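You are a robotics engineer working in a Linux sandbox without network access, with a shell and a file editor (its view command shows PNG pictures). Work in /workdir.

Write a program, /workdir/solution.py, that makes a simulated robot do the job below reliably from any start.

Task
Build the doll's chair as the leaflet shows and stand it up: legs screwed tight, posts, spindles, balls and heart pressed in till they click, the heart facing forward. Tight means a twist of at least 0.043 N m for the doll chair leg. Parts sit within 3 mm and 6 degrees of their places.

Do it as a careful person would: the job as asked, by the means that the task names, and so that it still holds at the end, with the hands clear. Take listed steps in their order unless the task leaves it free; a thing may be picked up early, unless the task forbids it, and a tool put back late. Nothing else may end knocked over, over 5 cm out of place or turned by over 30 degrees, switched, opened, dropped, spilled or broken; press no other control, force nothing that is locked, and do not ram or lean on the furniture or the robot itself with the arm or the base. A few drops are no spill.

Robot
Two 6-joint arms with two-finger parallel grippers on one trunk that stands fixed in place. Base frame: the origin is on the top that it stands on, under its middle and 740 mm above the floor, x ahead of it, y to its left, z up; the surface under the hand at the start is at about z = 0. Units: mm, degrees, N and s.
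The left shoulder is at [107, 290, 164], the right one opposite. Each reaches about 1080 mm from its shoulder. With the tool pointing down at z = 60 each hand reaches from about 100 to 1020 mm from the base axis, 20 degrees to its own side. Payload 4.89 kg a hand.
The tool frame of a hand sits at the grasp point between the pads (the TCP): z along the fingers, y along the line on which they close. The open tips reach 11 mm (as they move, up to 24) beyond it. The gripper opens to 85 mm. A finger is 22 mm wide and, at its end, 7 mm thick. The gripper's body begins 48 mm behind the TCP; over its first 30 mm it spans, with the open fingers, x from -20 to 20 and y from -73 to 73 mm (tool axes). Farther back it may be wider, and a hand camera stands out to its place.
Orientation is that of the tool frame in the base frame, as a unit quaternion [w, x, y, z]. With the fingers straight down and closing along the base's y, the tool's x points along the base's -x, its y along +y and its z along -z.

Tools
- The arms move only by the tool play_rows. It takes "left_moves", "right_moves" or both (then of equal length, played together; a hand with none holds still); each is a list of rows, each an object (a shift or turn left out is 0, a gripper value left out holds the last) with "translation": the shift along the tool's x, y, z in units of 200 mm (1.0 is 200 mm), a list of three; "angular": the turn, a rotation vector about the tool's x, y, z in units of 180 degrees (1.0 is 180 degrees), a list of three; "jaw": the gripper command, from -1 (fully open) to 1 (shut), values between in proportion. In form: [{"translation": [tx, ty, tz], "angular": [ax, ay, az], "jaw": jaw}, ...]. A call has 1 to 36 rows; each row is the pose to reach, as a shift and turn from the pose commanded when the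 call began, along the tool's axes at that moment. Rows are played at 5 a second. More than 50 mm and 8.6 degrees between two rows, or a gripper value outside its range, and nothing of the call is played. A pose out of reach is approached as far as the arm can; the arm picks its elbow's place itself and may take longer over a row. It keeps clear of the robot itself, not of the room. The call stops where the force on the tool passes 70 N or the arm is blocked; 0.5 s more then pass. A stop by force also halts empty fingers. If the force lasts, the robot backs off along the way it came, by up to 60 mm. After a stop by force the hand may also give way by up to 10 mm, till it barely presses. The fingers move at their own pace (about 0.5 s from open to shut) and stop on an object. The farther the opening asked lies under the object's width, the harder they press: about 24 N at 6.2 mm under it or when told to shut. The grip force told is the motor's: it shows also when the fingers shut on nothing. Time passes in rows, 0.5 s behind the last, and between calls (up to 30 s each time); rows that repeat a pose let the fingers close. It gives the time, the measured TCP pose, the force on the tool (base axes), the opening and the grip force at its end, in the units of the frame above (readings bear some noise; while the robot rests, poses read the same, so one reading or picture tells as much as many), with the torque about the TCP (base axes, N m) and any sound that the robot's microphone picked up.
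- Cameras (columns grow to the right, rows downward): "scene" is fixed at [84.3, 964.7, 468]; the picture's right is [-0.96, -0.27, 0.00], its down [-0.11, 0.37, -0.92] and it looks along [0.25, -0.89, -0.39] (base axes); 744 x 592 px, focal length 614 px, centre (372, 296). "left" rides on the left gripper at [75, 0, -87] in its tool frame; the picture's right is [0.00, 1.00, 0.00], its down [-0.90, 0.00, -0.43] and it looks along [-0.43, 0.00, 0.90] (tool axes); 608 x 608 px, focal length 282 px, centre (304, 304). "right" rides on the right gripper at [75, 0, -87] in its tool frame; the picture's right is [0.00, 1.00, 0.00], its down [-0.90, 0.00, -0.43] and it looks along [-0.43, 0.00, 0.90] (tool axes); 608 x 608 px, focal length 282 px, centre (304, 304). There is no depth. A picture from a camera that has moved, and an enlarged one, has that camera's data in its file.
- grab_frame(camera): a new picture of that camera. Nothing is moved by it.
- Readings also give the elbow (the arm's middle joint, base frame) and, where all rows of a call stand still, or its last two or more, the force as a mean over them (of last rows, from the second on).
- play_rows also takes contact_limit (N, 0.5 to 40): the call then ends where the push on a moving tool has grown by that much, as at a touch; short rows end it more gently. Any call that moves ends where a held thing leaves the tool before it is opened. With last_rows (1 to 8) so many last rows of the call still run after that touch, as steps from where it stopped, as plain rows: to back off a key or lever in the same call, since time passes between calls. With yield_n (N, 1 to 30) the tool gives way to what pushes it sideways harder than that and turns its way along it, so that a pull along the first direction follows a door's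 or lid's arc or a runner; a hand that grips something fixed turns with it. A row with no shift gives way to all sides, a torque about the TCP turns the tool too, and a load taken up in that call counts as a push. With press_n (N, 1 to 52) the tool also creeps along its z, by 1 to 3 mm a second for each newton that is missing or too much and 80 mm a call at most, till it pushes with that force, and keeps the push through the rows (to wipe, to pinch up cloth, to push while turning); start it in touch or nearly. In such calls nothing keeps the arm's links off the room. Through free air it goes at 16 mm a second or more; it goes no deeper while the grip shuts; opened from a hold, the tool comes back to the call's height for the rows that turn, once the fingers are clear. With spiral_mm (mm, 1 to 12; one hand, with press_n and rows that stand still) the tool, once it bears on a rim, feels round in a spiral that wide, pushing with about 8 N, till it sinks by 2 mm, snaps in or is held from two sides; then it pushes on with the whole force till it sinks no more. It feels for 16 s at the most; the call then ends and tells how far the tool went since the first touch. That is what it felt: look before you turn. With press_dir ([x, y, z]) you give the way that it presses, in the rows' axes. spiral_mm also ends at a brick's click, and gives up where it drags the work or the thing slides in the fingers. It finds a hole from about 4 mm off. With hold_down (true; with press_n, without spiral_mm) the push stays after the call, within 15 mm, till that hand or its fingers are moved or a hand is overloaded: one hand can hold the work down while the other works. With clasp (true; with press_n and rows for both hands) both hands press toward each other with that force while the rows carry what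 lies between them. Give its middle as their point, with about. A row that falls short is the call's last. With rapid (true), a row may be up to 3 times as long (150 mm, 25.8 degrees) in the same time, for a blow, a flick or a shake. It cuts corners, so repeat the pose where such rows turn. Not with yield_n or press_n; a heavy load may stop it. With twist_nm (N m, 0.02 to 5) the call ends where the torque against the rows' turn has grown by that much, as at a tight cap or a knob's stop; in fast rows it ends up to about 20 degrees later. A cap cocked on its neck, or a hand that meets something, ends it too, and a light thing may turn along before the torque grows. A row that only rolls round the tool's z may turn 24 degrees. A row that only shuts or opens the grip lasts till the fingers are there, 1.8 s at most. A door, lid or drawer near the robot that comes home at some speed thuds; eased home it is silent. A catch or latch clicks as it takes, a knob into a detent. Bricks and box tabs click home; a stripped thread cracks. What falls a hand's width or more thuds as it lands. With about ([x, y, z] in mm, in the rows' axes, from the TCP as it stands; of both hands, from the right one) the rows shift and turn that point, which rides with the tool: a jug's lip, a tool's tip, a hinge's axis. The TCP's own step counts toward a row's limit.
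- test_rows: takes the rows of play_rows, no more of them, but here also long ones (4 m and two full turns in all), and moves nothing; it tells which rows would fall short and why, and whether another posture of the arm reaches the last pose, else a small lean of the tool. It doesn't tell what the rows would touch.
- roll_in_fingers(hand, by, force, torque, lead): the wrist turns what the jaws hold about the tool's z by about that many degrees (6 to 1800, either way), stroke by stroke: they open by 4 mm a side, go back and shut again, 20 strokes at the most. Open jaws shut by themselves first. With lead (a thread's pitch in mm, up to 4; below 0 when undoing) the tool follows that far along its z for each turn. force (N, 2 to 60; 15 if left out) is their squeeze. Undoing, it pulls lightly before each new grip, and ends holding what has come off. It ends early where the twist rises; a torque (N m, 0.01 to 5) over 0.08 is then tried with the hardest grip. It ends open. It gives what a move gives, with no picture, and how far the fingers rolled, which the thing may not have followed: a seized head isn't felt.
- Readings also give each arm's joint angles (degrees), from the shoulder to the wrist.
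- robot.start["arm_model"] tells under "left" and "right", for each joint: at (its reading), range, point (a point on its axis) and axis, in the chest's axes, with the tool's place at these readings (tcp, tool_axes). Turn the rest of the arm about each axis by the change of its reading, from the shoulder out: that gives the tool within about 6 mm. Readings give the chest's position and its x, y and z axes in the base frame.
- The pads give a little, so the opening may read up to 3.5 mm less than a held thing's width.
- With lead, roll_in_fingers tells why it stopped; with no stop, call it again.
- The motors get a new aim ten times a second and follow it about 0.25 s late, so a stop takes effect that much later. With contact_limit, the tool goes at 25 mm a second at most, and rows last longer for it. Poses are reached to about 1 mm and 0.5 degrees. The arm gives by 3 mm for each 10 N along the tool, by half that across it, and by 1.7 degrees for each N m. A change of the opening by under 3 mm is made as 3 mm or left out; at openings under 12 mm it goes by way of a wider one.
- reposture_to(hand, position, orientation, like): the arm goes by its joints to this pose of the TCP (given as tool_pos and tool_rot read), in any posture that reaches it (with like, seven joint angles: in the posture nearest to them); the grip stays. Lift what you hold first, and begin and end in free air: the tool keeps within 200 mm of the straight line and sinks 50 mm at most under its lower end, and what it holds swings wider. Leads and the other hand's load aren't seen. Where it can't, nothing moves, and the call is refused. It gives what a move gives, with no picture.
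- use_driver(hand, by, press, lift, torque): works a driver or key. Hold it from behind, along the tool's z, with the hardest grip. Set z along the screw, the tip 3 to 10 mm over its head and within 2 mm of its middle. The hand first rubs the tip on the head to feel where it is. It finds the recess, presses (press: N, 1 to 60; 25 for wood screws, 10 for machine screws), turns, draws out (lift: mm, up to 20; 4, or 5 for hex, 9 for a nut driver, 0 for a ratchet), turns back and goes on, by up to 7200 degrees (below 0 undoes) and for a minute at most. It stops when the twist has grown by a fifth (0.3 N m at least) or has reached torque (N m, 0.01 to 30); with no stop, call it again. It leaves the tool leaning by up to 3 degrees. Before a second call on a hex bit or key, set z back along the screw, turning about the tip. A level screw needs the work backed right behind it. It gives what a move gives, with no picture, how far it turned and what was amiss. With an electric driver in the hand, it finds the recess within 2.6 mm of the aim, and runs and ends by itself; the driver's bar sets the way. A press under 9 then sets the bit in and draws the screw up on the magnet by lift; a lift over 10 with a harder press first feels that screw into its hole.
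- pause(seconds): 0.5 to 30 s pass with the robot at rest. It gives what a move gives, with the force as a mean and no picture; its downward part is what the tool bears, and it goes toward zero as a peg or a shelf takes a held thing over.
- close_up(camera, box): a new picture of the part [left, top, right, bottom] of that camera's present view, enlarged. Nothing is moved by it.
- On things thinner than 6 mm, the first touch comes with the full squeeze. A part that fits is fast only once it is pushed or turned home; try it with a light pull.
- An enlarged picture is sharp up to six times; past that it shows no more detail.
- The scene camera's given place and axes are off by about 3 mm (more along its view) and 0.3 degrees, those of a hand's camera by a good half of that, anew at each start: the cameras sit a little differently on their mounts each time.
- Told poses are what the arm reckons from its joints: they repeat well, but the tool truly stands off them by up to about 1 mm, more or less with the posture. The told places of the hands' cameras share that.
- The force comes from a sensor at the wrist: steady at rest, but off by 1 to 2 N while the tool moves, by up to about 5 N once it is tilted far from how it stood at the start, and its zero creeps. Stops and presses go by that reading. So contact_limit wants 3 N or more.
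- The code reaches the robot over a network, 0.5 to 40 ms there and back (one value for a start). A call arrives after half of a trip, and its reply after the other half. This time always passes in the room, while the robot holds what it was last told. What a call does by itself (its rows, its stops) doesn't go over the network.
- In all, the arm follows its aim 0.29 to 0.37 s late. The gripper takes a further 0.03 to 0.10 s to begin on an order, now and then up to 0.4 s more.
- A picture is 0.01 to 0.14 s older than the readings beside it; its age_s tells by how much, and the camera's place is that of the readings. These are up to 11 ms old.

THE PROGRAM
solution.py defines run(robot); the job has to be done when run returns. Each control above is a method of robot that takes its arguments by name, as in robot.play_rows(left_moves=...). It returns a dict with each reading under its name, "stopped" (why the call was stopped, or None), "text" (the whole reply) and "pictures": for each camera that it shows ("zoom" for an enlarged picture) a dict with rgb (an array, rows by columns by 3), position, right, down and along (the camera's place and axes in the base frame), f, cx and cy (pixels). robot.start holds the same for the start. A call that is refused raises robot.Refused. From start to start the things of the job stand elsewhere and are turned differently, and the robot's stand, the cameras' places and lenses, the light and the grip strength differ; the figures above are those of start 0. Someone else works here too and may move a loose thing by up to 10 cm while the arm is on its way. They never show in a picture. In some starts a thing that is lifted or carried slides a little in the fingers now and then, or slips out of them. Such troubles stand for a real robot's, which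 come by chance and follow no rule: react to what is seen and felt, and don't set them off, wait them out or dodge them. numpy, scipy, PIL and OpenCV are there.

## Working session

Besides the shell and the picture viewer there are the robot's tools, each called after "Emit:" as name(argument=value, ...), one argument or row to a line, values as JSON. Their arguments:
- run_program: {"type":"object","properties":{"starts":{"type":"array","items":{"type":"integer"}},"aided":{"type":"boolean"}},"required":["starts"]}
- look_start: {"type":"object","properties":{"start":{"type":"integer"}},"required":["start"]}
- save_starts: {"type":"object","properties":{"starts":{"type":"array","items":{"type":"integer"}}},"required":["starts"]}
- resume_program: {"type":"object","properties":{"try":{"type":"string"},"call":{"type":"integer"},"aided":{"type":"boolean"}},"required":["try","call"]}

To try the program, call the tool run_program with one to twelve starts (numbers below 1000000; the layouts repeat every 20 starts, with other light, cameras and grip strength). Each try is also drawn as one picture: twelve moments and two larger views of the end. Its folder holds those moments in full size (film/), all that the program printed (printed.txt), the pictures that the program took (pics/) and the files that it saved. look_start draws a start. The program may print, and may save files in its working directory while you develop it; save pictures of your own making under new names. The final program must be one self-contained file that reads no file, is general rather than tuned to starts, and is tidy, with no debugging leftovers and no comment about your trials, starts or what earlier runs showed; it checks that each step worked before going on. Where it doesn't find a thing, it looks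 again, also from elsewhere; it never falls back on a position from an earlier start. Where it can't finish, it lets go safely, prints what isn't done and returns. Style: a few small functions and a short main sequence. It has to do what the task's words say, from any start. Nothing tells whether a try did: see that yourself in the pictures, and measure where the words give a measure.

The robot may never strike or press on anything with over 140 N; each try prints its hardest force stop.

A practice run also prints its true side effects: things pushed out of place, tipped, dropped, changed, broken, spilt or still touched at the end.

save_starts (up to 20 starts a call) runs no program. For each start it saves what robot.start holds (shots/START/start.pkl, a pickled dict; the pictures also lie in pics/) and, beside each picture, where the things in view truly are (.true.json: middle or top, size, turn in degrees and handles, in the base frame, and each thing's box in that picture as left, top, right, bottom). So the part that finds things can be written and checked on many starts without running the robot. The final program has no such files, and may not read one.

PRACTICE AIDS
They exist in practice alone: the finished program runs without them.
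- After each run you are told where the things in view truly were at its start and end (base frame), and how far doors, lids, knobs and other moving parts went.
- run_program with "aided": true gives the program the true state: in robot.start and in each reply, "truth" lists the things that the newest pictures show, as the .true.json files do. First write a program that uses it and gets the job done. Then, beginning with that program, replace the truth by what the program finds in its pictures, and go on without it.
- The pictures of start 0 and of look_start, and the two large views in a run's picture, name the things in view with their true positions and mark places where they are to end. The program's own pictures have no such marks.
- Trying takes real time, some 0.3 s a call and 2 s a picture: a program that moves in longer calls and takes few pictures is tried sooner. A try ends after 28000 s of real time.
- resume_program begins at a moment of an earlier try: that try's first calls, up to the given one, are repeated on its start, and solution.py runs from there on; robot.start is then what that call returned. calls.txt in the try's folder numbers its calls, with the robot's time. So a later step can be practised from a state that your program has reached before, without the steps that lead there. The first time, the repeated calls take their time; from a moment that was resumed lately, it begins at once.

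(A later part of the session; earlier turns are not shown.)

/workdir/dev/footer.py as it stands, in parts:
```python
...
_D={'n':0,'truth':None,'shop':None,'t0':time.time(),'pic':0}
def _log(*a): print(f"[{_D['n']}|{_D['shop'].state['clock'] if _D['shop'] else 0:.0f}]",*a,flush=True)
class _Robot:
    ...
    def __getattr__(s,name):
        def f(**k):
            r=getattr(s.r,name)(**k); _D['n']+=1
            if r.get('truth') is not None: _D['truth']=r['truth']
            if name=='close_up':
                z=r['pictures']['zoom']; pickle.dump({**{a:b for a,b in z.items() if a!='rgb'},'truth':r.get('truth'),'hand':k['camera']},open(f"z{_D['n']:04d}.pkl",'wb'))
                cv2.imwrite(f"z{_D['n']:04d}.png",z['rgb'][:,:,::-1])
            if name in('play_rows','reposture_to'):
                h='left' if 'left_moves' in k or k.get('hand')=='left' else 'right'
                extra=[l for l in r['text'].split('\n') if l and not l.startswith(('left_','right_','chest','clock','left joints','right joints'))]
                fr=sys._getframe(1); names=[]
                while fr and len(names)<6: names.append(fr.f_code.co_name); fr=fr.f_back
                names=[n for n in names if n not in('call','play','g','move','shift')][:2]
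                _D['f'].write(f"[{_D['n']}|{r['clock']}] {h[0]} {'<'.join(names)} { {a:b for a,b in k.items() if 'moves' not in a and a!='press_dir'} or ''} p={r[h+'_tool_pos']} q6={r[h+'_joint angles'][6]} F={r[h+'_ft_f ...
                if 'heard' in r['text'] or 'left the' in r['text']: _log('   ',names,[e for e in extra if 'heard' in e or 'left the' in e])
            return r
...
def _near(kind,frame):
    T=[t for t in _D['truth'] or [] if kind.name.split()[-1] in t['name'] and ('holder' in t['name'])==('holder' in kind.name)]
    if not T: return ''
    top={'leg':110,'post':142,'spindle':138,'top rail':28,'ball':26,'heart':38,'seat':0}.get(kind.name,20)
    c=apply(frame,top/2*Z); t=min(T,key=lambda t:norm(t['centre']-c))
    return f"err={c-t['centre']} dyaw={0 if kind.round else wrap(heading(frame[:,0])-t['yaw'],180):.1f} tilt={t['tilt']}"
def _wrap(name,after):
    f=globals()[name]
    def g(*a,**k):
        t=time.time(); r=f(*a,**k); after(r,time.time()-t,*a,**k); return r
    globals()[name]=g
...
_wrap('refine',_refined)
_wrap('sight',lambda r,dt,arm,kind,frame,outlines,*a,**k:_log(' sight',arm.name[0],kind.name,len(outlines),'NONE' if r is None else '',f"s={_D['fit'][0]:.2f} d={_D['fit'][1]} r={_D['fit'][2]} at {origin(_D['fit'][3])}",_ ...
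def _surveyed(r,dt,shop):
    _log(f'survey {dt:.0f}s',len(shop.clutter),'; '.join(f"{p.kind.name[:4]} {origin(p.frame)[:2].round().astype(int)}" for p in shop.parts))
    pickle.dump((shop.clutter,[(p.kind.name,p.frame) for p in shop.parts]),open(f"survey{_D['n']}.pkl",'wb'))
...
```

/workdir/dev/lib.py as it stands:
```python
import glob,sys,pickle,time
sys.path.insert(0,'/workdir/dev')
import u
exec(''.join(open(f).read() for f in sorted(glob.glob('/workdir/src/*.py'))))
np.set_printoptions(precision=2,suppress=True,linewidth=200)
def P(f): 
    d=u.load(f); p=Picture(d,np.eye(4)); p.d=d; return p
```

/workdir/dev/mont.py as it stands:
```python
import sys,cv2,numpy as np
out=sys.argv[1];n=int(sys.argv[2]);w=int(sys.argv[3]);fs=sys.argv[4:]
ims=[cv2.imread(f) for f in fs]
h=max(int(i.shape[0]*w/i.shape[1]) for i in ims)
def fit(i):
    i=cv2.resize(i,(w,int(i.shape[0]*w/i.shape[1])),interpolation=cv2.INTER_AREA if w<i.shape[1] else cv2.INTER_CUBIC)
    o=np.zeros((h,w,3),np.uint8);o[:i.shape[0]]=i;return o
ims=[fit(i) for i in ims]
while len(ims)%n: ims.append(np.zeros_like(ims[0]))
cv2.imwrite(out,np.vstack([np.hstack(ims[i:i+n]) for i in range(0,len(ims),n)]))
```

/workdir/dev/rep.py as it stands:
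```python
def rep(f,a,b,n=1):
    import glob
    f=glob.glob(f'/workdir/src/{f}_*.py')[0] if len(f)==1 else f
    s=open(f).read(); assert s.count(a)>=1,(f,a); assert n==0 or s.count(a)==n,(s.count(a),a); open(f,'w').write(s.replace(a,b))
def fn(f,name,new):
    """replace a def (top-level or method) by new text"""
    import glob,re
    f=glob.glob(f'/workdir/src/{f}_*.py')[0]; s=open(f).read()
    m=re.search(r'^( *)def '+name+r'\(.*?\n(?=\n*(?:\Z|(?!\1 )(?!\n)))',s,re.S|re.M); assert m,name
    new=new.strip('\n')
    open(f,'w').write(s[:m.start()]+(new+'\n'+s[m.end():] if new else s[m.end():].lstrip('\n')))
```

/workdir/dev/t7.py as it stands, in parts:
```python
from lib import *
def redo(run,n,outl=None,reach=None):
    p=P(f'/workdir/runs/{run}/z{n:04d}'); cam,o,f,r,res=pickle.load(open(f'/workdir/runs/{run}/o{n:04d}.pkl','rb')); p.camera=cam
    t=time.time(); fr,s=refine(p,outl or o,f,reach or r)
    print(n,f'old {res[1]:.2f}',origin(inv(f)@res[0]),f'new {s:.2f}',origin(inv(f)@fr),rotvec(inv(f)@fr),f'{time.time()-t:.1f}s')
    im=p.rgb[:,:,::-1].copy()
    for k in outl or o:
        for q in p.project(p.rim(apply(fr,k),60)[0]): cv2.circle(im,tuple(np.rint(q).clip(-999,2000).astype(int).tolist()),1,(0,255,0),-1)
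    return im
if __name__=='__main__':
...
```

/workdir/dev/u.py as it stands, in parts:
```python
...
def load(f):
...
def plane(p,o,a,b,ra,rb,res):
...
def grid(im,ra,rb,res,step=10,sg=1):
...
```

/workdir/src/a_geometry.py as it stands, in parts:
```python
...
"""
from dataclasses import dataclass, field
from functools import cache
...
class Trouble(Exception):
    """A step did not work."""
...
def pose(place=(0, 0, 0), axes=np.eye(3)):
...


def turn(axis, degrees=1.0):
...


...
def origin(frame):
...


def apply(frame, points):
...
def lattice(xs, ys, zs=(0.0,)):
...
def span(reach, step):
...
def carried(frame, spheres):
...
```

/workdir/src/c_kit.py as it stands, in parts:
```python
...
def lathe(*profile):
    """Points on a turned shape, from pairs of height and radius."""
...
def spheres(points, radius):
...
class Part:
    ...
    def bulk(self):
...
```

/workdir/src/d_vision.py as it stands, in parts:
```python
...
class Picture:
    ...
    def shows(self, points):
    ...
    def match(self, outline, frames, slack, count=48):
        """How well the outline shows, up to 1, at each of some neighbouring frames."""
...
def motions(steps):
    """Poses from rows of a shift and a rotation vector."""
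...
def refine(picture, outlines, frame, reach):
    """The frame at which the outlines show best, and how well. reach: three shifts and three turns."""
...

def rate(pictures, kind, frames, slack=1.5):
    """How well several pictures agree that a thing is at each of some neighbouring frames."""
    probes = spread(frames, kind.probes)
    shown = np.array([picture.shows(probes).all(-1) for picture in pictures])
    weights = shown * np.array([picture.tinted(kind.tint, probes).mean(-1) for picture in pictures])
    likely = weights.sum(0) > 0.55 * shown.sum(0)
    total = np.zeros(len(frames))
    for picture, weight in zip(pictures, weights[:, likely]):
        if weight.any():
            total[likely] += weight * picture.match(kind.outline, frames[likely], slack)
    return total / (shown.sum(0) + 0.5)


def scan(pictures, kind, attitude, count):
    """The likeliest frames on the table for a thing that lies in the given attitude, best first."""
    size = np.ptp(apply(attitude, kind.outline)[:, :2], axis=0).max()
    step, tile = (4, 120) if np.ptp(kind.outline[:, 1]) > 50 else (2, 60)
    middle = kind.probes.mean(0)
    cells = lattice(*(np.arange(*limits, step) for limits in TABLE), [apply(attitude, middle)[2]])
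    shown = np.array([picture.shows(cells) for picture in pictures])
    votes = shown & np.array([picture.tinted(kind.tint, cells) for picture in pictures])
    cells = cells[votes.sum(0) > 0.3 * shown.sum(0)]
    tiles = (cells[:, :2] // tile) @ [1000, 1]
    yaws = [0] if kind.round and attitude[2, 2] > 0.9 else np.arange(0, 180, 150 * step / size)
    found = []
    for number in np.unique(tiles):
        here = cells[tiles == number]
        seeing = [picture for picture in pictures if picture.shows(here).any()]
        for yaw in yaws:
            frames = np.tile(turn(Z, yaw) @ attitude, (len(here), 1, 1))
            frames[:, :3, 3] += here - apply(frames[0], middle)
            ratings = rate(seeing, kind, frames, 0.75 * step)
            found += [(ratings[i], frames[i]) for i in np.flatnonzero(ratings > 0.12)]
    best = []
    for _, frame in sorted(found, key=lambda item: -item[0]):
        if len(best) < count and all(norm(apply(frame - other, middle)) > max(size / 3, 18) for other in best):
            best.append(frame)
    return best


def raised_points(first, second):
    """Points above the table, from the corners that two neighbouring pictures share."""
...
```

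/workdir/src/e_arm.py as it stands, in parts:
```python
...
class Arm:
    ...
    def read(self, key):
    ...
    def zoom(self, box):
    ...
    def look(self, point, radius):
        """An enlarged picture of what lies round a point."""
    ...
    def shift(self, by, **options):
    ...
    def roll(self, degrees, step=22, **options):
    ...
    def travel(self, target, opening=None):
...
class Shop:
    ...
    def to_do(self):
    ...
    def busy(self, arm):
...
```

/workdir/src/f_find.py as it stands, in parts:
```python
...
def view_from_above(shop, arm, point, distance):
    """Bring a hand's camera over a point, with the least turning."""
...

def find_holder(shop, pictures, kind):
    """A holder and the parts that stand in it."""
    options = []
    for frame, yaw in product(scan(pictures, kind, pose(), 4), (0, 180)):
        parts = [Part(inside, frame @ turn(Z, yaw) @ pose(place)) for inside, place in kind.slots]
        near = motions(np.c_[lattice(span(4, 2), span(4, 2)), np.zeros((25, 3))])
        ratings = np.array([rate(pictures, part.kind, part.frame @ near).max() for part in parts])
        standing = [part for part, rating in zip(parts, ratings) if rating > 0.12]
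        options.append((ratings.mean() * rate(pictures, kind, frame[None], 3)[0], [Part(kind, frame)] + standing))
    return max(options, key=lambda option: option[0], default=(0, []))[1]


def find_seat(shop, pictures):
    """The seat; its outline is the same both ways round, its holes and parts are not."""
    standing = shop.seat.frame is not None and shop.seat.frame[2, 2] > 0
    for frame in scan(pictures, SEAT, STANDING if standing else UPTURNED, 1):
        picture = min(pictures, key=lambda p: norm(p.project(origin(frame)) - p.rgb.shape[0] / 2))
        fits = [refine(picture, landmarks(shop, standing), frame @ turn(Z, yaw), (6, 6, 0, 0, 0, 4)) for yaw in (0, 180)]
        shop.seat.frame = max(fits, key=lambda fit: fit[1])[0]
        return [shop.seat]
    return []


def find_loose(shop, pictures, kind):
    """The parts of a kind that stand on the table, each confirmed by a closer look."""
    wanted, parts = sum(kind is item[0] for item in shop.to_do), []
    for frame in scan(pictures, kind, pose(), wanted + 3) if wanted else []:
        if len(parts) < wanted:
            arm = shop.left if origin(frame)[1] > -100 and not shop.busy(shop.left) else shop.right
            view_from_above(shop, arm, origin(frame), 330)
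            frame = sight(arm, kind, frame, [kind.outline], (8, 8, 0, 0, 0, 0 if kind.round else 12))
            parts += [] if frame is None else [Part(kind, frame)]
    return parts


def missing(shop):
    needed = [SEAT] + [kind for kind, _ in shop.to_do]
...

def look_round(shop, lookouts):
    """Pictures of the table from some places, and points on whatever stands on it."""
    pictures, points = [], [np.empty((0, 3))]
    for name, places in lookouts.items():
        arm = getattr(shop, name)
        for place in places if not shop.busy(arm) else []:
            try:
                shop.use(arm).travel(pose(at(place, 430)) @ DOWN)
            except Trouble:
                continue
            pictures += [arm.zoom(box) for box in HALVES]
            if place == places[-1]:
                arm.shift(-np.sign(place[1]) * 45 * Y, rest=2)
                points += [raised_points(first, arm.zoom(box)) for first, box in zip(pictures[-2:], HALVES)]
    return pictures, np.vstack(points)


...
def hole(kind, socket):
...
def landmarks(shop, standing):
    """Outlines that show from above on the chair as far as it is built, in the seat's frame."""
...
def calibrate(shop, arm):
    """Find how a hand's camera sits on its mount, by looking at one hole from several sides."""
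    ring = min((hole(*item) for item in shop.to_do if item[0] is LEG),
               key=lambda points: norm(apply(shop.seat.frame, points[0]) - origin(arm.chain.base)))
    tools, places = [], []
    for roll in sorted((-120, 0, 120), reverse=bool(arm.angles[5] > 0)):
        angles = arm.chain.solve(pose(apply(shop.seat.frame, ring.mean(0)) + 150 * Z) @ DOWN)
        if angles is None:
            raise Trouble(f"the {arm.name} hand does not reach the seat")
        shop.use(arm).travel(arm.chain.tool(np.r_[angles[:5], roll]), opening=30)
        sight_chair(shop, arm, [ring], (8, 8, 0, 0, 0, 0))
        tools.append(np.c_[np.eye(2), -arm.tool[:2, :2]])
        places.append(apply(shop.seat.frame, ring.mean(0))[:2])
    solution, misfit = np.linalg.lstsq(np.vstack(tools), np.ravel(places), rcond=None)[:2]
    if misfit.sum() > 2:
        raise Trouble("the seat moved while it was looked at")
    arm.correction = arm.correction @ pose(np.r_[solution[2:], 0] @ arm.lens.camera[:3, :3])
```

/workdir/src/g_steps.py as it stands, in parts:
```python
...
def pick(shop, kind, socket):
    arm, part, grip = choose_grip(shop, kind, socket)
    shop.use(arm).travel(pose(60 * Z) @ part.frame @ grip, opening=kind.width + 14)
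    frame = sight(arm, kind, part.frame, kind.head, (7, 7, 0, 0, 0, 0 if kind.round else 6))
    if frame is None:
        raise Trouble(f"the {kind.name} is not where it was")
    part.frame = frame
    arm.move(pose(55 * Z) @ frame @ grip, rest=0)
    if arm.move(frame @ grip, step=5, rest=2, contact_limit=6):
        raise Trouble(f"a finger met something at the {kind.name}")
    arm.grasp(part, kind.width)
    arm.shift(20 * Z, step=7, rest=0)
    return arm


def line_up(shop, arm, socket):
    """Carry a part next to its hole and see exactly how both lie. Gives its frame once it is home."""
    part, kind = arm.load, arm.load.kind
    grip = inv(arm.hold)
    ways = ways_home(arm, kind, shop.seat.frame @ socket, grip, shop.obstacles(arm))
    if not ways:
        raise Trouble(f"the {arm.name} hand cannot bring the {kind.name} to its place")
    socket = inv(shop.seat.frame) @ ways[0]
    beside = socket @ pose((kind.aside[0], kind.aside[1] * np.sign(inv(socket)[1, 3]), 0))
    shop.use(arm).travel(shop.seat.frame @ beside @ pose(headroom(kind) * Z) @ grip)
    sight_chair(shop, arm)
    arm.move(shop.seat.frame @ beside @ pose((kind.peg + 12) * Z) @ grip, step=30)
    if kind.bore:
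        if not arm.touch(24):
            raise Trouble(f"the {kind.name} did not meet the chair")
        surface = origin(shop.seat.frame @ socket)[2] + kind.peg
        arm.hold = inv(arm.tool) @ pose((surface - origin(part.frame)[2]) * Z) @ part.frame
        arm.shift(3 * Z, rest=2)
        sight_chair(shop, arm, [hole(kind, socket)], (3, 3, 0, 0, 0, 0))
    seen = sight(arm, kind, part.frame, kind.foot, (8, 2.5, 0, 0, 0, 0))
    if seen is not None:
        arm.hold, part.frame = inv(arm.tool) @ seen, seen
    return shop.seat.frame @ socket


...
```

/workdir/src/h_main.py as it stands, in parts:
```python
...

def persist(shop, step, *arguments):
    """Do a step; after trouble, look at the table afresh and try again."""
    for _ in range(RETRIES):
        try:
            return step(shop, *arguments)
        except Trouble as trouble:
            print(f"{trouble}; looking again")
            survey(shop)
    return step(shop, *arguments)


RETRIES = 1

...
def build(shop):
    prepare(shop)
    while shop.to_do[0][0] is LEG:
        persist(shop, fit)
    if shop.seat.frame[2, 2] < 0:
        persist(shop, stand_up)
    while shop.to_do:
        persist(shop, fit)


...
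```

```bash
cd /workdir/dev && python3 - <<'E'
from rep import *
rep('a','from dataclasses','from contextlib import suppress\nfrom dataclasses')
rep('d','''def scan(pictures''','''def credit(pictures, kind, frame):
    """How well a thing shows near a frame, where each picture may place it a little differently."""
    near = motions(np.pad(lattice(span(5, 0.7), span(5, 0.7)), ((0, 0), (0, 3)))) @ frame
    seeing = [picture for picture in pictures if picture.shows(apply(frame, kind.probes)).all()]
    slack = np.ptp(kind.outline, axis=0).max() / 80
    return sum(rate([picture], kind, near, slack).max() for picture in seeing) / (len(seeing) + 0.5)


def scan(pictures''')
rep('d','''        if len(best) < count and all(norm(apply(frame - other, middle)) > max(size / 3, 18) for other in best):
            best.append(frame)
    return best
''','''        if len(best) < 7 * count and all(norm(apply(frame - other, middle)) > max(size / 3, 18) for other in best):
            best.append(frame)
    return sorted(best, key=lambda frame: -credit(pictures, kind, frame))[:count]
''')
rep('d','def rate(pictures, kind, frames, slack=1.5)','def rate(pictures, kind, frames, slack)')
fn('f','sight','''
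def sight(arm, kind, frame, outlines, reach, least=0.25):
    """A thing's exact frame, from an enlarged picture in which it shows at least so well."""
    points = apply(frame, np.vstack(outlines))
    middle = (points.min(0) + points.max(0)) / 2
    picture = arm.look(middle, norm(points - middle, axis=1).max() + max(reach[:3]))
    frame, score = refine(picture, outlines, frame, reach)
    probes = apply(frame, kind.probes)
    tinted = picture.tinted(kind.tint, probes[picture.shows(probes)])
    if score < least or tinted.sum() < len(tinted) / 2:
        raise Trouble(f"the {kind.name} is not where it was")
    return frame
''')
fn('f','find_holder','''
def find_holder(shop, pictures, kind):
    """A holder and the parts that stand in it."""
    options = []
    for frame, yaw in product(scan(pictures, kind, pose(), 3), (0, 180)):
        parts = [Part(inside, frame @ turn(Z, yaw) @ pose(place)) for inside, place in kind.slots]
        credits = np.array([credit(pictures, part.kind, part.frame) for part in parts])
        standing = [part for part, earned in zip(parts, credits) if earned > 0.12]
        options.append(((credits.mean() + 0.02) * credit(pictures, kind, frame), [Part(kind, frame)] + standing))
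    return max(options, key=lambda option: option[0], default=(0, []))[1]
''')
rep('f','def find_seat(shop, pictures):','def find_seat(shop, pictures, kind):')
rep('f','for frame in scan(pictures, SEAT, STANDING','for frame in scan(pictures, kind, STANDING')
fn('f','find_loose','''
def find_loose(shop, pictures, kind):
    """The parts of a kind that stand on the table, each confirmed by a closer look."""
    wanted, parts = sum(kind is item[0] for item in shop.to_do), []
    for frame in scan(pictures, kind, pose(), wanted + 4) if wanted else []:
        with suppress(Trouble):
            if len(parts) < wanted:
                arm = shop.left if origin(frame)[1] > -100 and not shop.busy(shop.left) else shop.right
                view_from_above(shop, arm, origin(frame), 330)
                reach = (10, 10, 0, 0, 0, 0 if kind.round else 12)
                parts.append(Part(kind, sight(arm, kind, frame, [kind.outline], reach, 0.5 if kind is BALL else 0.3)))
    return parts
''')
fn('f','missing','''
def missing(shop, kind):
    """Whether too few are known of a kind, or of the kinds that stand in it."""
    needed = [SEAT] + [item[0] for item in shop.to_do]
    known = [part.kind for part in shop.parts]
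    return any(needed.count(sort) > known.count(sort) for sort in [kind] + [slot[0] for slot in kind.slots])
''')
fn('f','survey','''
def survey(shop, *kinds):
    """Find some kinds of things afresh, looking from more and more places."""
    pictures, in_hand = [], [arm.load for arm in shop.arms]
    for lookouts in LOOKOUTS:
        pictures += look_round(shop, lookouts)
        for kind in kinds:
            found = (find_seat if kind is SEAT else find_holder if kind.slots else find_loose)(shop, pictures, kind)
            sorts = [kind] + [slot[0] for slot in kind.slots]
            shop.parts = [part for part in shop.parts if part.kind not in sorts or part in in_hand] + found
        known = np.vstack([carried(part.frame, part.bulk) for part in shop.parts] + [MAST])
        shop.clutter = apart(shop.clutter, known)
        kinds = [kind for kind in kinds if missing(shop, kind)]
        if not kinds:
            return
    raise Trouble("not found: " + ", ".join(kind.name for kind in kinds))
''')
fn('f','look_round','''
def apart(some, others):
    """Those spheres that are well away from the others."""
    return some[(cdist(some[:, :3], others[:, :3]) - others[:, 3]).min(1) > 25]


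def look_round(shop, lookouts):
    """Pictures of the table from some places. Whatever stands up from it is noted as clutter."""
    pictures = []
    for arm in (shop.right, shop.left):
        for place in lookouts[arm.name] if not shop.busy(arm) else []:
            with suppress(Trouble):
                shop.use(arm).travel(pose(at(place, 430)) @ DOWN)
                pictures += [arm.zoom(box) for box in HALVES]
                if place == lookouts[arm.name][-1]:
                    arm.shift(-np.sign(place[1]) * 45 * Y, rest=2)
                    points = [raised_points(first, arm.zoom(box)) for first, box in zip(pictures[-2:], HALVES)]
                    robot = [np.vstack([each.bulk(each.angles), [*origin(each.chain.base), 220]]) for each in shop.arms]
                    shop.clutter = np.vstack([shop.clutter, apart(spheres(np.vstack(points), 5), np.vstack(robot))])
    return pictures
''')
fn('f','sight_chair','''
def sight_chair(shop, arm):
    outlines = landmarks(shop, shop.seat.frame[2, 2] > 0)
    shop.seat.frame = sight(arm, SEAT, shop.seat.frame, outlines, (15, 15, 0, 0, 0, 8), 0.2)


def sight_hole(shop, arm, ring, reach):
    shop.seat.frame = sight(arm, SEAT, shop.seat.frame, [ring], (reach, reach, 0, 0, 0, 0), 0.4)
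''')
rep('f','sight_chair(shop, arm, [ring], (8, 8, 0, 0, 0, 0))','sight_hole(shop, arm, ring, 12)')
rep('g','sight_chair(shop, arm, [hole(kind, socket)], (3, 3, 0, 0, 0, 0))','sight_hole(shop, arm, hole(kind, socket), 4)')
rep('g','''    frame = sight(arm, kind, part.frame, kind.head, (7, 7, 0, 0, 0, 0 if kind.round else 6))
    if frame is None:
        raise Trouble(f"the {kind.name} is not where it was")
    part.frame = frame
''','''    frame = part.frame = sight(arm, kind, part.frame, kind.head, (10, 10, 0, 0, 0, 0 if kind.round else 6))
''')
rep('g','''    seen = sight(arm, kind, part.frame, kind.foot, (8, 2.5, 0, 0, 0, 0))
    if seen is not None:
        arm.hold, part.frame = inv(arm.tool) @ seen, seen
''','''    with suppress(Trouble):
        part.frame = sight(arm, kind, part.frame, kind.foot, (8, 2, 0, 0, 0, 0), 0.15)
        arm.hold = inv(arm.tool) @ part.frame
''')
fn('e','reaches','')
fn('h','persist','''
def persist(shop, step, *arguments):
    """Do a step; after trouble, look at the table afresh and try again."""
    for _ in range(RETRIES):
        try:
            return step(shop, *arguments)
        except Trouble as trouble:
            print(f"{trouble}; looking again")
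            kind = shop.to_do[0][0]
            survey(shop, {LEG: LEG_HOLDER, POST: ROD_HOLDER, SPINDLE: ROD_HOLDER}.get(kind, kind), *[SEAT] * (not shop.steadying))
    return step(shop, *arguments)
''')
rep('h','    survey(shop)\n','    survey(shop, SEAT, LEG_HOLDER, ROD_HOLDER)\n')
rep('h','        persist(shop, stand_up)','        survey(shop, RAIL, BALL, HEART)\n        persist(shop, stand_up)')
F='/workdir/dev/footer.py'
s=open(F).read()
a=s.index("_wrap('sight'"); b=s.index('\n',a)
s=s[:a]+'''_sight=sight
def sight(arm,kind,frame,outlines,*a,**k):
    r=None
    try: r=_sight(arm,kind,frame,outlines,*a,**k); return r
    finally: _log(' sight',sys._getframe(1).f_code.co_name,arm.name[0],kind.name,'NONE' if r is None else '',f"s={_D['fit'][0]:.2f} d={_D['fit'][1]} r={_D['fit'][2]} at {origin(_D['fit'][3])}",_near(kind,_D['fit'][3]))
def _inhand(r,h):
    a=getattr(_D['shop'],h)
    if not a.load or not r.get('truth'): return ''
    tool=pose(r[h+'_tool_pos'],Rotation.from_quat(np.roll(r[h+'_tool_rot'],-1)).as_matrix())
    return 'held '+_near(a.load.kind,tool@a.hold)'''+s[b:]
s=s.replace("{' | '.join(extra)}\\n","{' | '.join(extra)} {_inhand(r,h)}\\n").replace('def _surveyed(r,dt,shop):','def _surveyed(r,dt,shop,*a):')
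open(F,'w').write(s)
E
sed -n '/def room/,/def sweep/p' ../src/e_*.py; ./mk runs/017_start6/state0297.pkl
```

```text
    def room(self, angles, obstacles, opening, load=NOTHING, margin=0):
        """The least clearance of the arm in a posture."""
        if angles is None:
            return -np.inf
        links = self.links(angles, opening, load)
        outer, hand = np.vstack(links[2:]), np.vstack(links[5:])
        own = min(gap(hand, np.vstack(links[:2])), gap(links[6], links[2])) - ELBOW_ROOM
        table = np.min(outer[:, 2] - outer[:, 3])
        return min(own, gap(links[1], obstacles), min(gap(outer, obstacles), table) - margin)

    def sweep(self, start, end):
        def room(angles, margin=0):
            return self.room(angles, obstacles, opening, load, margin)

        def ladder(angles):
            least, tool, rungs = min(room(angles) - 3, 0), self.chain.tool(angles), [angles]
            while len(rungs) < 10 and room(above := self.chain.solve(pose(40 * len(rungs) * Z) @ tool)) > least:
                rungs.append(above)
            return [rungs[:count] for count in range(1, len(rungs) + 1) if room(rungs[count - 1], 18) > 0]

        ends = sorted(product(ladder(self.angles), ladder(goal)), key=lambda pair: len(pair[0]) + len(pair[1]))
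        detours = [[]] + [[np.r_[pan, -25, 85, 60, 90, goal[5]]] for pan in (goal[0], self.angles[0], 20)]
        for detour, (up, down) in product(detours, ends):
            corners = [up[-1], *detour, down[-1]]
            across = [angles for pair in zip(corners, corners[1:]) for angles in self.sweep(*pair)]
            if all(room(angles, 18) > 0 for angles in across):
                return (up + across + down[::-1])[1:]
        raise Trouble(f"the {self.name} arm has no free way")

    def travel(self, target, opening=None):
        goal = self.chain.solve(target)
        if goal is None:
            raise Trouble(f"the {self.name} arm cannot reach {origin(target).round()}")
        postures = self.route(goal, opening or self.opening)
        self.play([self.chain.tool(angles) for angles in postures] + [target], opening)

    def park(self):
        if np.abs(self.angles - PARKED)[:5].max() > 3:
            self.travel(self.chain.tool(np.r_[PARKED[:5], np.clip(self.angles[5] + 40, -150, 150)]))

    def unfold(self):
        """Bring an arm that reaches backward over its shoulder into the forward posture."""
        frames = self.chain.frames(self.angles)
        if apply(inv(frames[0]), origin(frames[5]))[0] < 70:
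            for angles in np.linspace(self.angles, np.r_[self.angles[0], PARKED[1:5], self.angles[5]], 4)[1:]:
                tool = self.chain.tool(angles)
                turned = np.roll(Rotation.from_matrix(tool[:3, :3]).as_quat(), 1)
                self.shop.call("reposture_to", hand=self.name, position=origin(tool).tolist(),
                               orientation=turned.tolist(), like=np.insert(angles, 2, 0).tolist())
            self.aim = tool


class Shop:
    """The robot and what it knows of the table."""

    def __init__(self, robot):
        self.robot, self.state = robot, robot.start
        self.arms = self.left, self.right = Arm(self, "left"), Arm(self, "right")
        self.seat = Part(SEAT, None)
        self.parts = []
        self.clutter = NOTHING
        self.steadying = None  # the arm that holds the standing chair
        self.clicks = 0

    def call(self, control, **arguments):
        self.state = getattr(self.robot, control)(**arguments)
        self.clicks += any(sound in self.state["text"].partition("heard")[2] for sound in ("snap", "click"))
        return self.state

    @property
    def to_do(self):
        return PLAN[len(self.seat.fitted):]

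    def other(self, arm):
        return self.right if arm is self.left else self.left

    def busy(self, arm):
        return arm is self.steadying or arm.load is self.seat

    def use(self, arm):
        """Get the other arm out of this one's way."""
        if not self.busy(self.other(arm)):
            self.other(arm).park()
        return arm

    def things(self, *but):
        return np.vstack([MAST, self.clutter] + [carried(p.frame, p.bulk) for p in self.parts if p not in but])

    def obstacles(self, arm, *but, planned=False):
        """What an arm must keep clear of; when planning ahead, the other one counts as parked unless it is busy."""
        other = self.other(arm)
        angles = PARKED if planned and not self.busy(other) else other.angles
        return np.vstack([self.things(arm.load, *but), other.bulk(angles)])


1240 solution.py
```

Emit:
resume_program(
  try="runs/017_start6",
  call=297,
  aided=true,
)

```text
start 6: the program ran to its end; ended at 801 s after 122 calls; force stops 0; side effects: ch spindle is still touched; picture: runs/019_start6/film.png
truly, at the start (base frame, mm): doll chair seat middle [352.0, 95.0, 9.0], turned 84.0 degrees; chair top rail middle [396.0, -128.0, 14.0], turned 71.0 degrees; doll chair leg middle [289.0, 408.0, 65.0], turned -77.0 degrees; doll chair leg middle [302.0, 349.0, 65.0], turned -77.0 degrees; doll chair leg middle [348.0, 421.0, 65.0], turned -77.0 degrees; doll chair leg middle [361.0, 362.0, 65.0], turned -77.0 degrees; chair back post middle [229.0, -50.0, 81.0], turned 97.0 degrees; chair back post middle [240.0, -139.0, 81.0], turned 97.0 degrees; chair spindle middle [234.0, -95.0, 79.0], turned 97.0 degrees; chair spindle middle [176.0, -34.0, 79.0], turned 97.0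 degrees; chair spindle middle [182.0, -79.0, 79.0], turned 97.0 degrees; chair spindle middle [188.0, -123.0, 79.0], turned 97.0 degrees; chair spindle middle [193.0, -168.0, 79.0], turned 97.0 degrees; chair ball finial middle [496.0, 319.0, 13.0], turned -120.0 degrees; chair ball finial middle [252.0, 248.0, 13.0], turned -159.0 degrees; wooden heart middle [500.0, 448.0, 19.0], turned -178.0 degrees
truly, at the end (base frame, mm): doll chair seat middle [344.0, 86.0, 109.0], turned 81.0 degrees; chair top rail middle [396.0, -128.0, 14.0], turned 71.0 degrees; doll chair leg middle [400.0, 133.0, 55.0], turned -71.0 degrees; doll chair leg middle [383.0, 25.0, 55.0], turned -56.0 degrees; doll chair leg middle [323.0, 145.0, 55.0], turned -56.0 degrees; doll chair leg middle [306.0, 37.0, 55.0], turned -55.0 degrees; chair back post middle [280.0, 33.0, 179.0], turned 80.0 degrees; chair back post middle [299.0, 157.0, 179.0], turned 66.0 degrees; chair spindle middle [234.0, -95.0, 79.0], turned 97.0 degrees; chair spindle middle [176.0, -34.0, 79.0], turned 97.0 degrees; chair spindle middle [182.0, -79.0, 79.0], turned 97.0 degrees; chair spindle middle [187.0, -123.0, 79.0], turned 97.0 degrees; chair spindle middle [-8.0, -253.0, 441.0], turned 85.0 degrees; chair ball finial middle [496.0, 319.0, 13.0], turned -120.0 degrees; chair ball finial middle [252.0, 248.0, 13.0], turned -159.0 degrees; wooden heart middle [500.0, 448.0, 19.0], turned -178.0 degrees
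1|685]  sight pick r post  s=0.41 d=[-1.7  0.8  0. ] r=[0. 0. 0.] at [ 239.1 -138.5   10. ] err=[-0.9  0.5  0. ] dyaw=0.0 tilt=0
[57|696]  sight sight_chair r seat  s=0.44 d=[-4.2 -2.   0. ] r=[0. 0. 1.] at [346.3  85.5 109. ] err=[ 2.3 -0.5  0. ] dyaw=0.0 tilt=0
[61|703]  sight sight_hole r seat  s=0.89 d=[1.  0.2 0. ] r=[ 0.  0. -0.] at [346.3  86.6 109. ] err=[2.3 0.6 0. ] dyaw=0.0 tilt=0
[62|703]  sight line_up r post  s=0.22 d=[-1.   0.7 -0. ] r=[ 0. -0. -0.] at [310.6 155.  120.8] err=[ 0.   0.6 -0.2] dyaw=0.0 tilt=0
[65|707]  in after 3 calls, off [-0.4 -0.2  4.8]
[67|709]     ['press', 'press_home'] ['heard: snap']
[70|714] DONE 5 real 579s
[70|714] grip 0s right post [225.8 -47.7  10. ] lean 0
[72|717]  sight pick r post  s=0.43 d=[-1.2 -1.9  0. ] r=[0. 0. 0.] at [227.8 -48.6  10. ] err=[-1.2  1.4  0. ] dyaw=0.0 tilt=0
[78|727]  sight sight_chair r seat  s=0.28 d=[0.8 0.5 0. ] r=[0.  0.  1.1] at [345.9  87.4 109. ] err=[1.9 1.4 0. ] dyaw=1.1 tilt=0
[82|734]  sight sight_hole r seat  s=0.91 d=[0.3 0.5 0. ] r=[0. 0. 0.] at [345.5  87.7 109. ] err=[1.5 1.7 0. ] dyaw=1.1 tilt=0
[83|734]  sight line_up r post  s=0.28 d=[-1.3  0.4 -0. ] r=[ 0. -0.  0.] at [292.7  30.3 121.2] err=[0.  0.4 0.2] dyaw=0.0 tilt=0
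[86|739]  in after 3 calls, off [-0.1  0.2  4.7]
[88|740]     ['press', 'press_home'] ['heard: snap']
[91|746] DONE 6 real 616s
[91|746] grip 0s right spindle [ 193.6 -166.5   10. ] lean 0
[93|749]  sight pick r spindle  s=0.33 d=[-7.9  0.9  0. ] r=[ 0.  0. -0.] at [ 190.  -173.6   10. ] err=[-3.  -5.6  0. ] dyaw=0.0 tilt=0
[99|759]  sight sight_chair r seat  s=0.39 d=[-1.8 -1.8  0. ] r=[ 0.   0.  -1.8] at [347.1  85.7 109. ] err=[ 3.1 -0.3  0. ] dyaw=-0.7 tilt=0
[103|766]  sight sight_hole r seat NONE s=0.13 d=[4.3 1.8 0. ] r=[0. 0. 0.] at [346.1  90.2 109. ] err=[2.1 4.2 0. ] dyaw=-0.7 tilt=0
the seat is not where it was; looking again
[112|775] survey 18s 1149 leg  [320 388]; spin [450   5]; seat [347  86]; top  [ 395 -126]; ball [252 248]; ball [496 319]; hear [507 448]; spin [208 -96]; spin [233 -94]; spin [177 -31]; spin [181 -76]; spin [ 185 -121]
[114|780]  sight sight_chair r seat  s=0.36 d=[0.  0.3 0. ] r=[ 0.   0.  -0.1] at [346.8  85.8 109. ] err=[ 2.8 -0.2  0. ] dyaw=-0.8 tilt=0
[118|787]  sight sight_hole r seat NONE s=0.15 d=[3.5 0.4 0. ] r=[ 0.  0. -0.] at [347.   89.3 109. ] err=[3.  3.3 0. ] dyaw=-0.8 tilt=0
Stopped: the seat is not where it was. Not fitted: spindle, spindle, spindle, spindle, spindle, top rail, ball, ball, heart.
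```

```bash
cd /workdir && R=runs/019_start6; head -30 $R/printed.txt | cut -c1-200; python3 dev/mont.py dev/m.jpg 4 450 $R/o0093.jpg $R/o0099.jpg $R/o0103.jpg $R/o0118.jpg; grep -E '^\[(9[3-9]|10[0-3])\|' $R/moves.txt | cut -c1-260
```

```text
[25|602]  sight find_loose r top rail  s=0.72 d=[ 3.8 -0.2  0. ] r=[0. 0. 0.] at [ 395.5 -126.5    0. ] err=[-0.5  1.5 -0. ] dyaw=0.1 tilt=0
[28|614]  sight find_loose l ball  s=0.83 d=[-0.2  0.   0. ] r=[0. 0. 0.] at [251.8 248.    0. ] err=[-0.2  0.   0. ] dyaw=0.0 tilt=0
[30|616]  sight find_loose l ball  s=0.78 d=[-0.2 -1.4  0. ] r=[0. 0. 0.] at [495.8 318.6   0. ] err=[-0.2 -0.4  0. ] dyaw=0.0 tilt=0
[32|619]  sight find_loose l heart  s=0.49 d=[ 6.7 -1.6  0. ] r=[ 0.   0.  -8.8] at [506.8 447.5   0. ] err=[ 6.8 -0.5  0. ] dyaw=-1.4 tilt=0
[32|619] survey 50s 863 leg  [320 388]; spin [208 -96]; post [226 -48]; post [ 240 -137]; spin [233 -92]; spin [173 -33]; spin [180 -78]; spin [ 187 -122]; spin [ 194 -167]; seat [352  93]; top  [ 395
[32|619] stand 9s [345.  90. 109.] 80 1.0
[35|641]  sight sight_chair r seat  s=0.45 d=[1.6 1.5 0. ] r=[-0.  -0.  -0.1] at [353.9  94.1   9. ] err=[0.9 1.1 0. ] dyaw=0.2 tilt=180
[49|682] DONE 4 real 542s
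[49|682] grip 0s right post [ 239.6 -136.6   10. ] lean 0
[51|685]  sight pick r post  s=0.41 d=[-1.7  0.8  0. ] r=[0. 0. 0.] at [ 239.1 -138.5   10. ] err=[-0.9  0.5  0. ] dyaw=0.0 tilt=0
[57|696]  sight sight_chair r seat  s=0.44 d=[-4.2 -2.   0. ] r=[0. 0. 1.] at [346.3  85.5 109. ] err=[ 2.3 -0.5  0. ] dyaw=0.0 tilt=0
[61|703]  sight sight_hole r seat  s=0.89 d=[1.  0.2 0. ] r=[ 0.  0. -0.] at [346.3  86.6 109. ] err=[2.3 0.6 0. ] dyaw=0.0 tilt=0
[62|703]  sight line_up r post  s=0.22 d=[-1.   0.7 -0. ] r=[ 0. -0. -0.] at [310.6 155.  120.8] err=[ 0.   0.6 -0.2] dyaw=0.0 tilt=0
[65|707]  in after 3 calls, off [-0.4 -0.2  4.8]
[67|709]     ['press', 'press_home'] ['heard: snap']
[70|714] DONE 5 real 579s
[70|714] grip 0s right post [225.8 -47.7  10. ] lean 0
[72|717]  sight pick r post  s=0.43 d=[-1.2 -1.9  0. ] r=[0. 0. 0.] at [227.8 -48.6  10. ] err=[-1.2  1.4  0. ] dyaw=0.0 tilt=0
[78|727]  sight sight_chair r seat  s=0.28 d=[0.8 0.5 0. ] r=[0.  0.  1.1] at [345.9  87.4 109. ] err=[1.9 1.4 0. ] dyaw=1.1 tilt=0
[82|734]  sight sight_hole r seat  s=0.91 d=[0.3 0.5 0. ] r=[0. 0. 0.] at [345.5  87.7 109. ] err=[1.5 1.7 0. ] dyaw=1.1 tilt=0
[83|734]  sight line_up r post  s=0.28 d=[-1.3  0.4 -0. ] r=[ 0. -0.  0.] at [292.7  30.3 121.2] err=[0.  0.4 0.2] dyaw=0.0 tilt=0
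[86|739]  in after 3 calls, off [-0.1  0.2  4.7]
[88|740]     ['press', 'press_home'] ['heard: snap']
[91|746] DONE 6 real 616s
[91|746] grip 0s right spindle [ 193.6 -166.5   10. ] lean 0
[93|749]  sight pick r spindle  s=0.33 d=[-7.9  0.9  0. ] r=[ 0.  0. -0.] at [ 190.  -173.6   10. ] err=[-3.  -5.6  0. ] dyaw=0.0 tilt=0
[99|759]  sight sight_chair r seat  s=0.39 d=[-1.8 -1.8  0. ] r=[ 0.   0.  -1.8] at [347.1  85.7 109. ] err=[ 3.1 -0.3  0. ] dyaw=-0.7 tilt=0
[103|766]  sight sight_hole r seat NONE s=0.13 d=[4.3 1.8 0. ] r=[0. 0. 0.] at [346.1  90.2 109. ] err=[2.1 4.2 0. ] dyaw=-0.7 tilt=0
the seat is not where it was; looking again
[112|775] survey 18s 1149 leg  [320 388]; spin [450   5]; seat [347  86]; top  [ 395 -126]; ball [252 248]; ball [496 319]; hear [507 448]; spin [208 -96]; spin [233 -94]; spin [177 -31]; spin [181 -7
[94|749.9] r pick<fit  p=[190.3, -173.1, 182.8] q6=-35.5 F=[0.0, 0.4, 0.3] T=[-0.05, 0.03, 0.01] w=21.6 g=0.1  
[95|753.1] r pick<fit {'contact_limit': 6} p=[190.0, -173.8, 127.9] q6=-35.5 F=[0.1, 0.7, 0.5] T=[-0.09, 0.03, 0.0] w=21.6 g=0.0  
[96|754.2] r grasp<pick  p=[190.0, -173.8, 127.9] q6=-35.5 F=[0.2, 0.2, 0.8] T=[-0.03, 0.04, 0.02] w=7.9 g=22.9  
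[97|755.5] r pick<fit  p=[189.5, -174.1, 147.9] q6=-35.5 F=[-0.1, 0.4, -0.2] T=[-0.06, -0.02, 0.0] w=7.9 g=22.6  held err=[-2.5 -5.9  0. ] dyaw=0.0 tilt=0
[98|759.3] r travel<line_up  p=[297.5, 51.3, 391.6] q6=-33.5 F=[-0.2, 0.9, 0.5] T=[-0.15, -0.01, 0.01] w=7.9 g=23.3  held err=[-0.7 -6.2 -0.3] dyaw=0.0 tilt=0
[100|762.4] r line_up<fit  p=[296.5, 51.8, 247.9] q6=-31.9 F=[0.7, 0.0, 0.6] T=[0.0, 0.1, 0.02] w=7.9 g=23.1  held err=[-0.7 -5.9  0. ] dyaw=0.0 tilt=0
[101|764.6] r touch<line_up {'contact_limit': 3} p=[296.7, 52.0, 236.1] q6=-31.9 F=[0.2, 0.3, 2.0] T=[-0.01, -0.03, 0.01] w=7.9 g=22.9 stopped in row 8 (right hand): the force on the tool changed by as much as was asked; the commanded pose now lies on the row'
[102|765.9] r line_up<fit  p=[296.5, 51.9, 239.1] q6=-31.9 F=[0.2, 0.6, 0.2] T=[-0.1, 0.05, -0.01] w=7.9 g=22.8  held err=[-0.7 -6.8 -0. ] dyaw=0.0 tilt=0
```

View /workdir/dev/m.jpg

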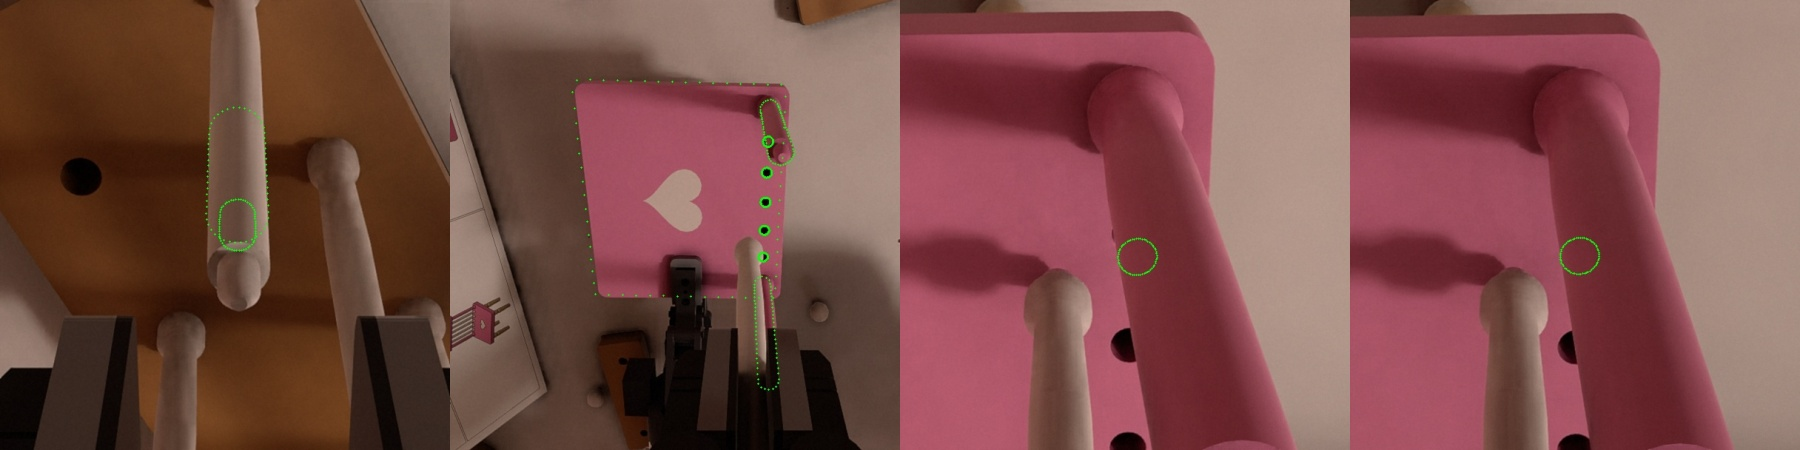

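```bash
cd /workdir/dev && cat > t6.py <<'E'
from t7 import *
R='/workdir/runs/018_start0/'
d=u.load(R+'small'); c=np.array([327,470,0.]); a=-X
im=u.plane(d,c,a,-Z,(-30,30),(-50,10),0.1); im=(255*(im/255.)**0.6).astype(np.uint8)
ims=[u.grid(im[:,:,::-1].copy(),(-30,30),(-50,10),0.1,sg=-1,step=5)]
ims.append(redo('019_start6',32)[:600,:600])
ims.append(redo('019_start6',93,[lathe((105, 3.8), (130, 3.7)),lathe((130,3.7)),lathe((130,2.1),(134.5,2.1),(138,.7))])[:600,:600])
cv2.imwrite('/workdir/dev/m.jpg',np.hstack(ims))
print([t for t in d['truth'] if 'heart' in t['name'] or 'ball' in t['name']])
E
python3 t6.py
```

```text
32 old 0.49 [ 6.68 -1.56  0.  ] new 0.49 [ 6.68 -1.56  0.  ] [ 0.    0.   -8.75] 0.2s
93 old 0.33 [-7.92  0.87  0.  ] new 0.27 [-0.14  0.8   0.  ] [ 0.  0. -0.] 0.2s
[{'name': 'chair ball finial', 'centre': [358.0, 330.0, 13.0], 'size': [18.0, 18.0, 26.0], 'yaw': 128.0, 'tilt': 0, 'foot_top_z': [0.0, 26.0]}, {'name': 'wooden heart', 'centre': [327.0, 470.0, 19.0], 'size': [32.0, 12.0, 38.0], 'yaw': -178.0, 'tilt': 0, 'foot_top_z': [0.0, 38.0]}]
```

View /workdir/dev/m.jpg

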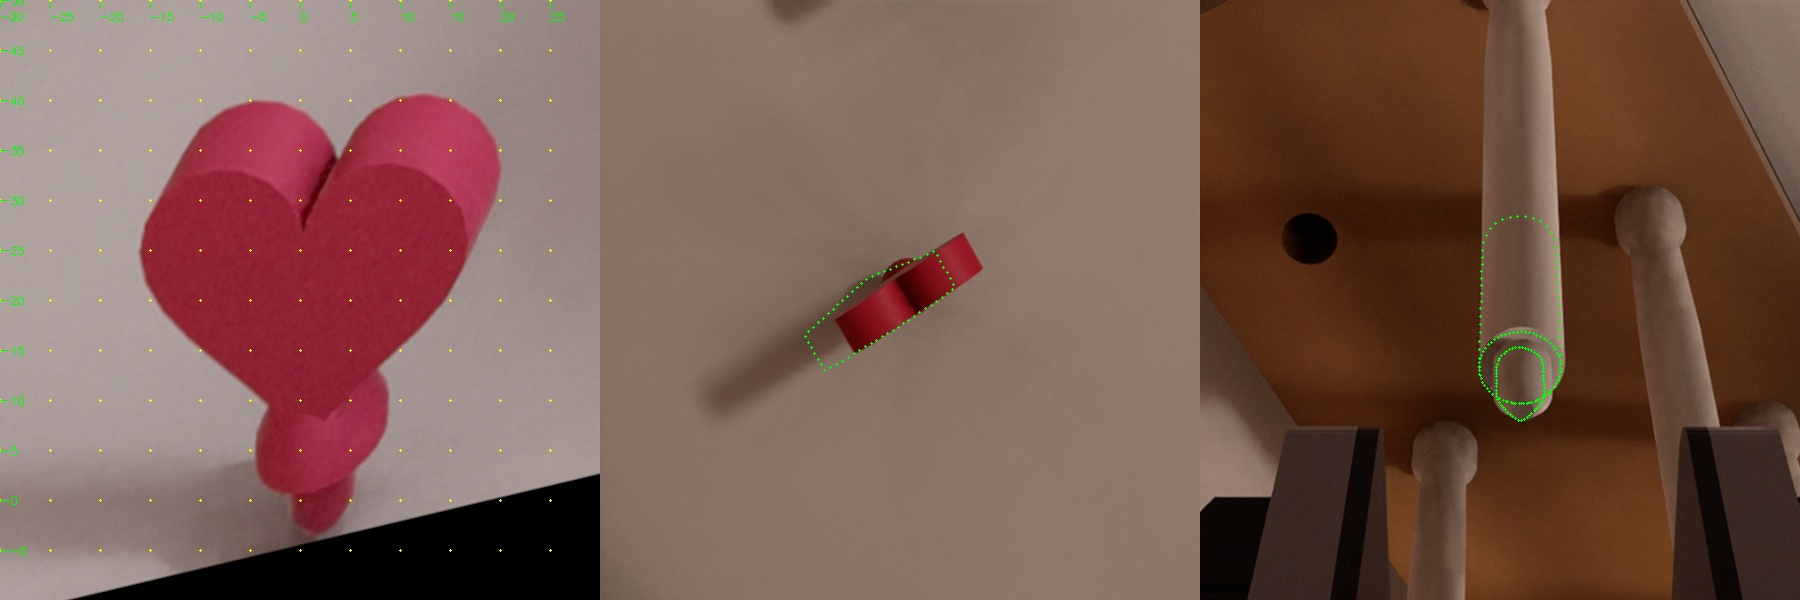

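```bash
cd /workdir/dev && cat > t6.py <<'E'
from t7 import *
run='019_start6';n=32
p=P(f'/workdir/runs/{run}/z{n:04d}'); cam,o,f,r,res=pickle.load(open(f'/workdir/runs/{run}/o{n:04d}.pkl','rb')); p.camera=cam
fr=res[0]@motions(np.pad(lattice(np.arange(-9,1.1,.5),[0]),((0,0),(0,3))))
for sh in (o[0],np.vstack(LOBES)):
  for sl in (1,.25,.06): print(sl,p.match(sh,fr,sl,72))
redo(run,n,[np.vstack(LOBES)]); redo(run,n,LOBES)
print(p.focal)
E
python3 t6.py
```

```text
1 [0.33 0.36 0.43 0.51 0.56 0.54 0.47 0.42 0.39 0.38 0.41 0.41 0.39 0.37 0.37 0.39 0.41 0.43 0.43 0.43 0.42]
0.25 [0.2  0.2  0.23 0.33 0.35 0.32 0.31 0.31 0.36 0.37 0.39 0.38 0.41 0.37 0.35 0.43 0.44 0.45 0.46 0.43 0.44]
0.06 [0.2  0.2  0.23 0.33 0.35 0.32 0.31 0.31 0.36 0.37 0.39 0.38 0.41 0.37 0.35 0.43 0.44 0.45 0.46 0.43 0.44]
1 [0.38 0.41 0.47 0.55 0.59 0.56 0.49 0.43 0.41 0.38 0.41 0.4  0.38 0.35 0.34 0.35 0.37 0.38 0.37 0.36 0.35]
0.25 [0.4  0.39 0.4  0.47 0.5  0.47 0.4  0.41 0.41 0.44 0.47 0.44 0.43 0.39 0.38 0.39 0.43 0.4  0.37 0.39 0.39]
0.06 [0.4  0.39 0.4  0.47 0.5  0.47 0.4  0.41 0.41 0.44 0.47 0.44 0.43 0.39 0.38 0.39 0.43 0.4  0.37 0.39 0.39]
32 old 0.49 [ 6.68 -1.56  0.  ] new 0.66 [-0.03 -0.57  0.  ] [ 0.    0.   -7.79] 0.2s
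32 old 0.49 [ 6.68 -1.56  0.  ] new 0.57 [-0.45 -0.44  0.  ] [ 0.    0.   -7.71] 0.3s
1716.5
```

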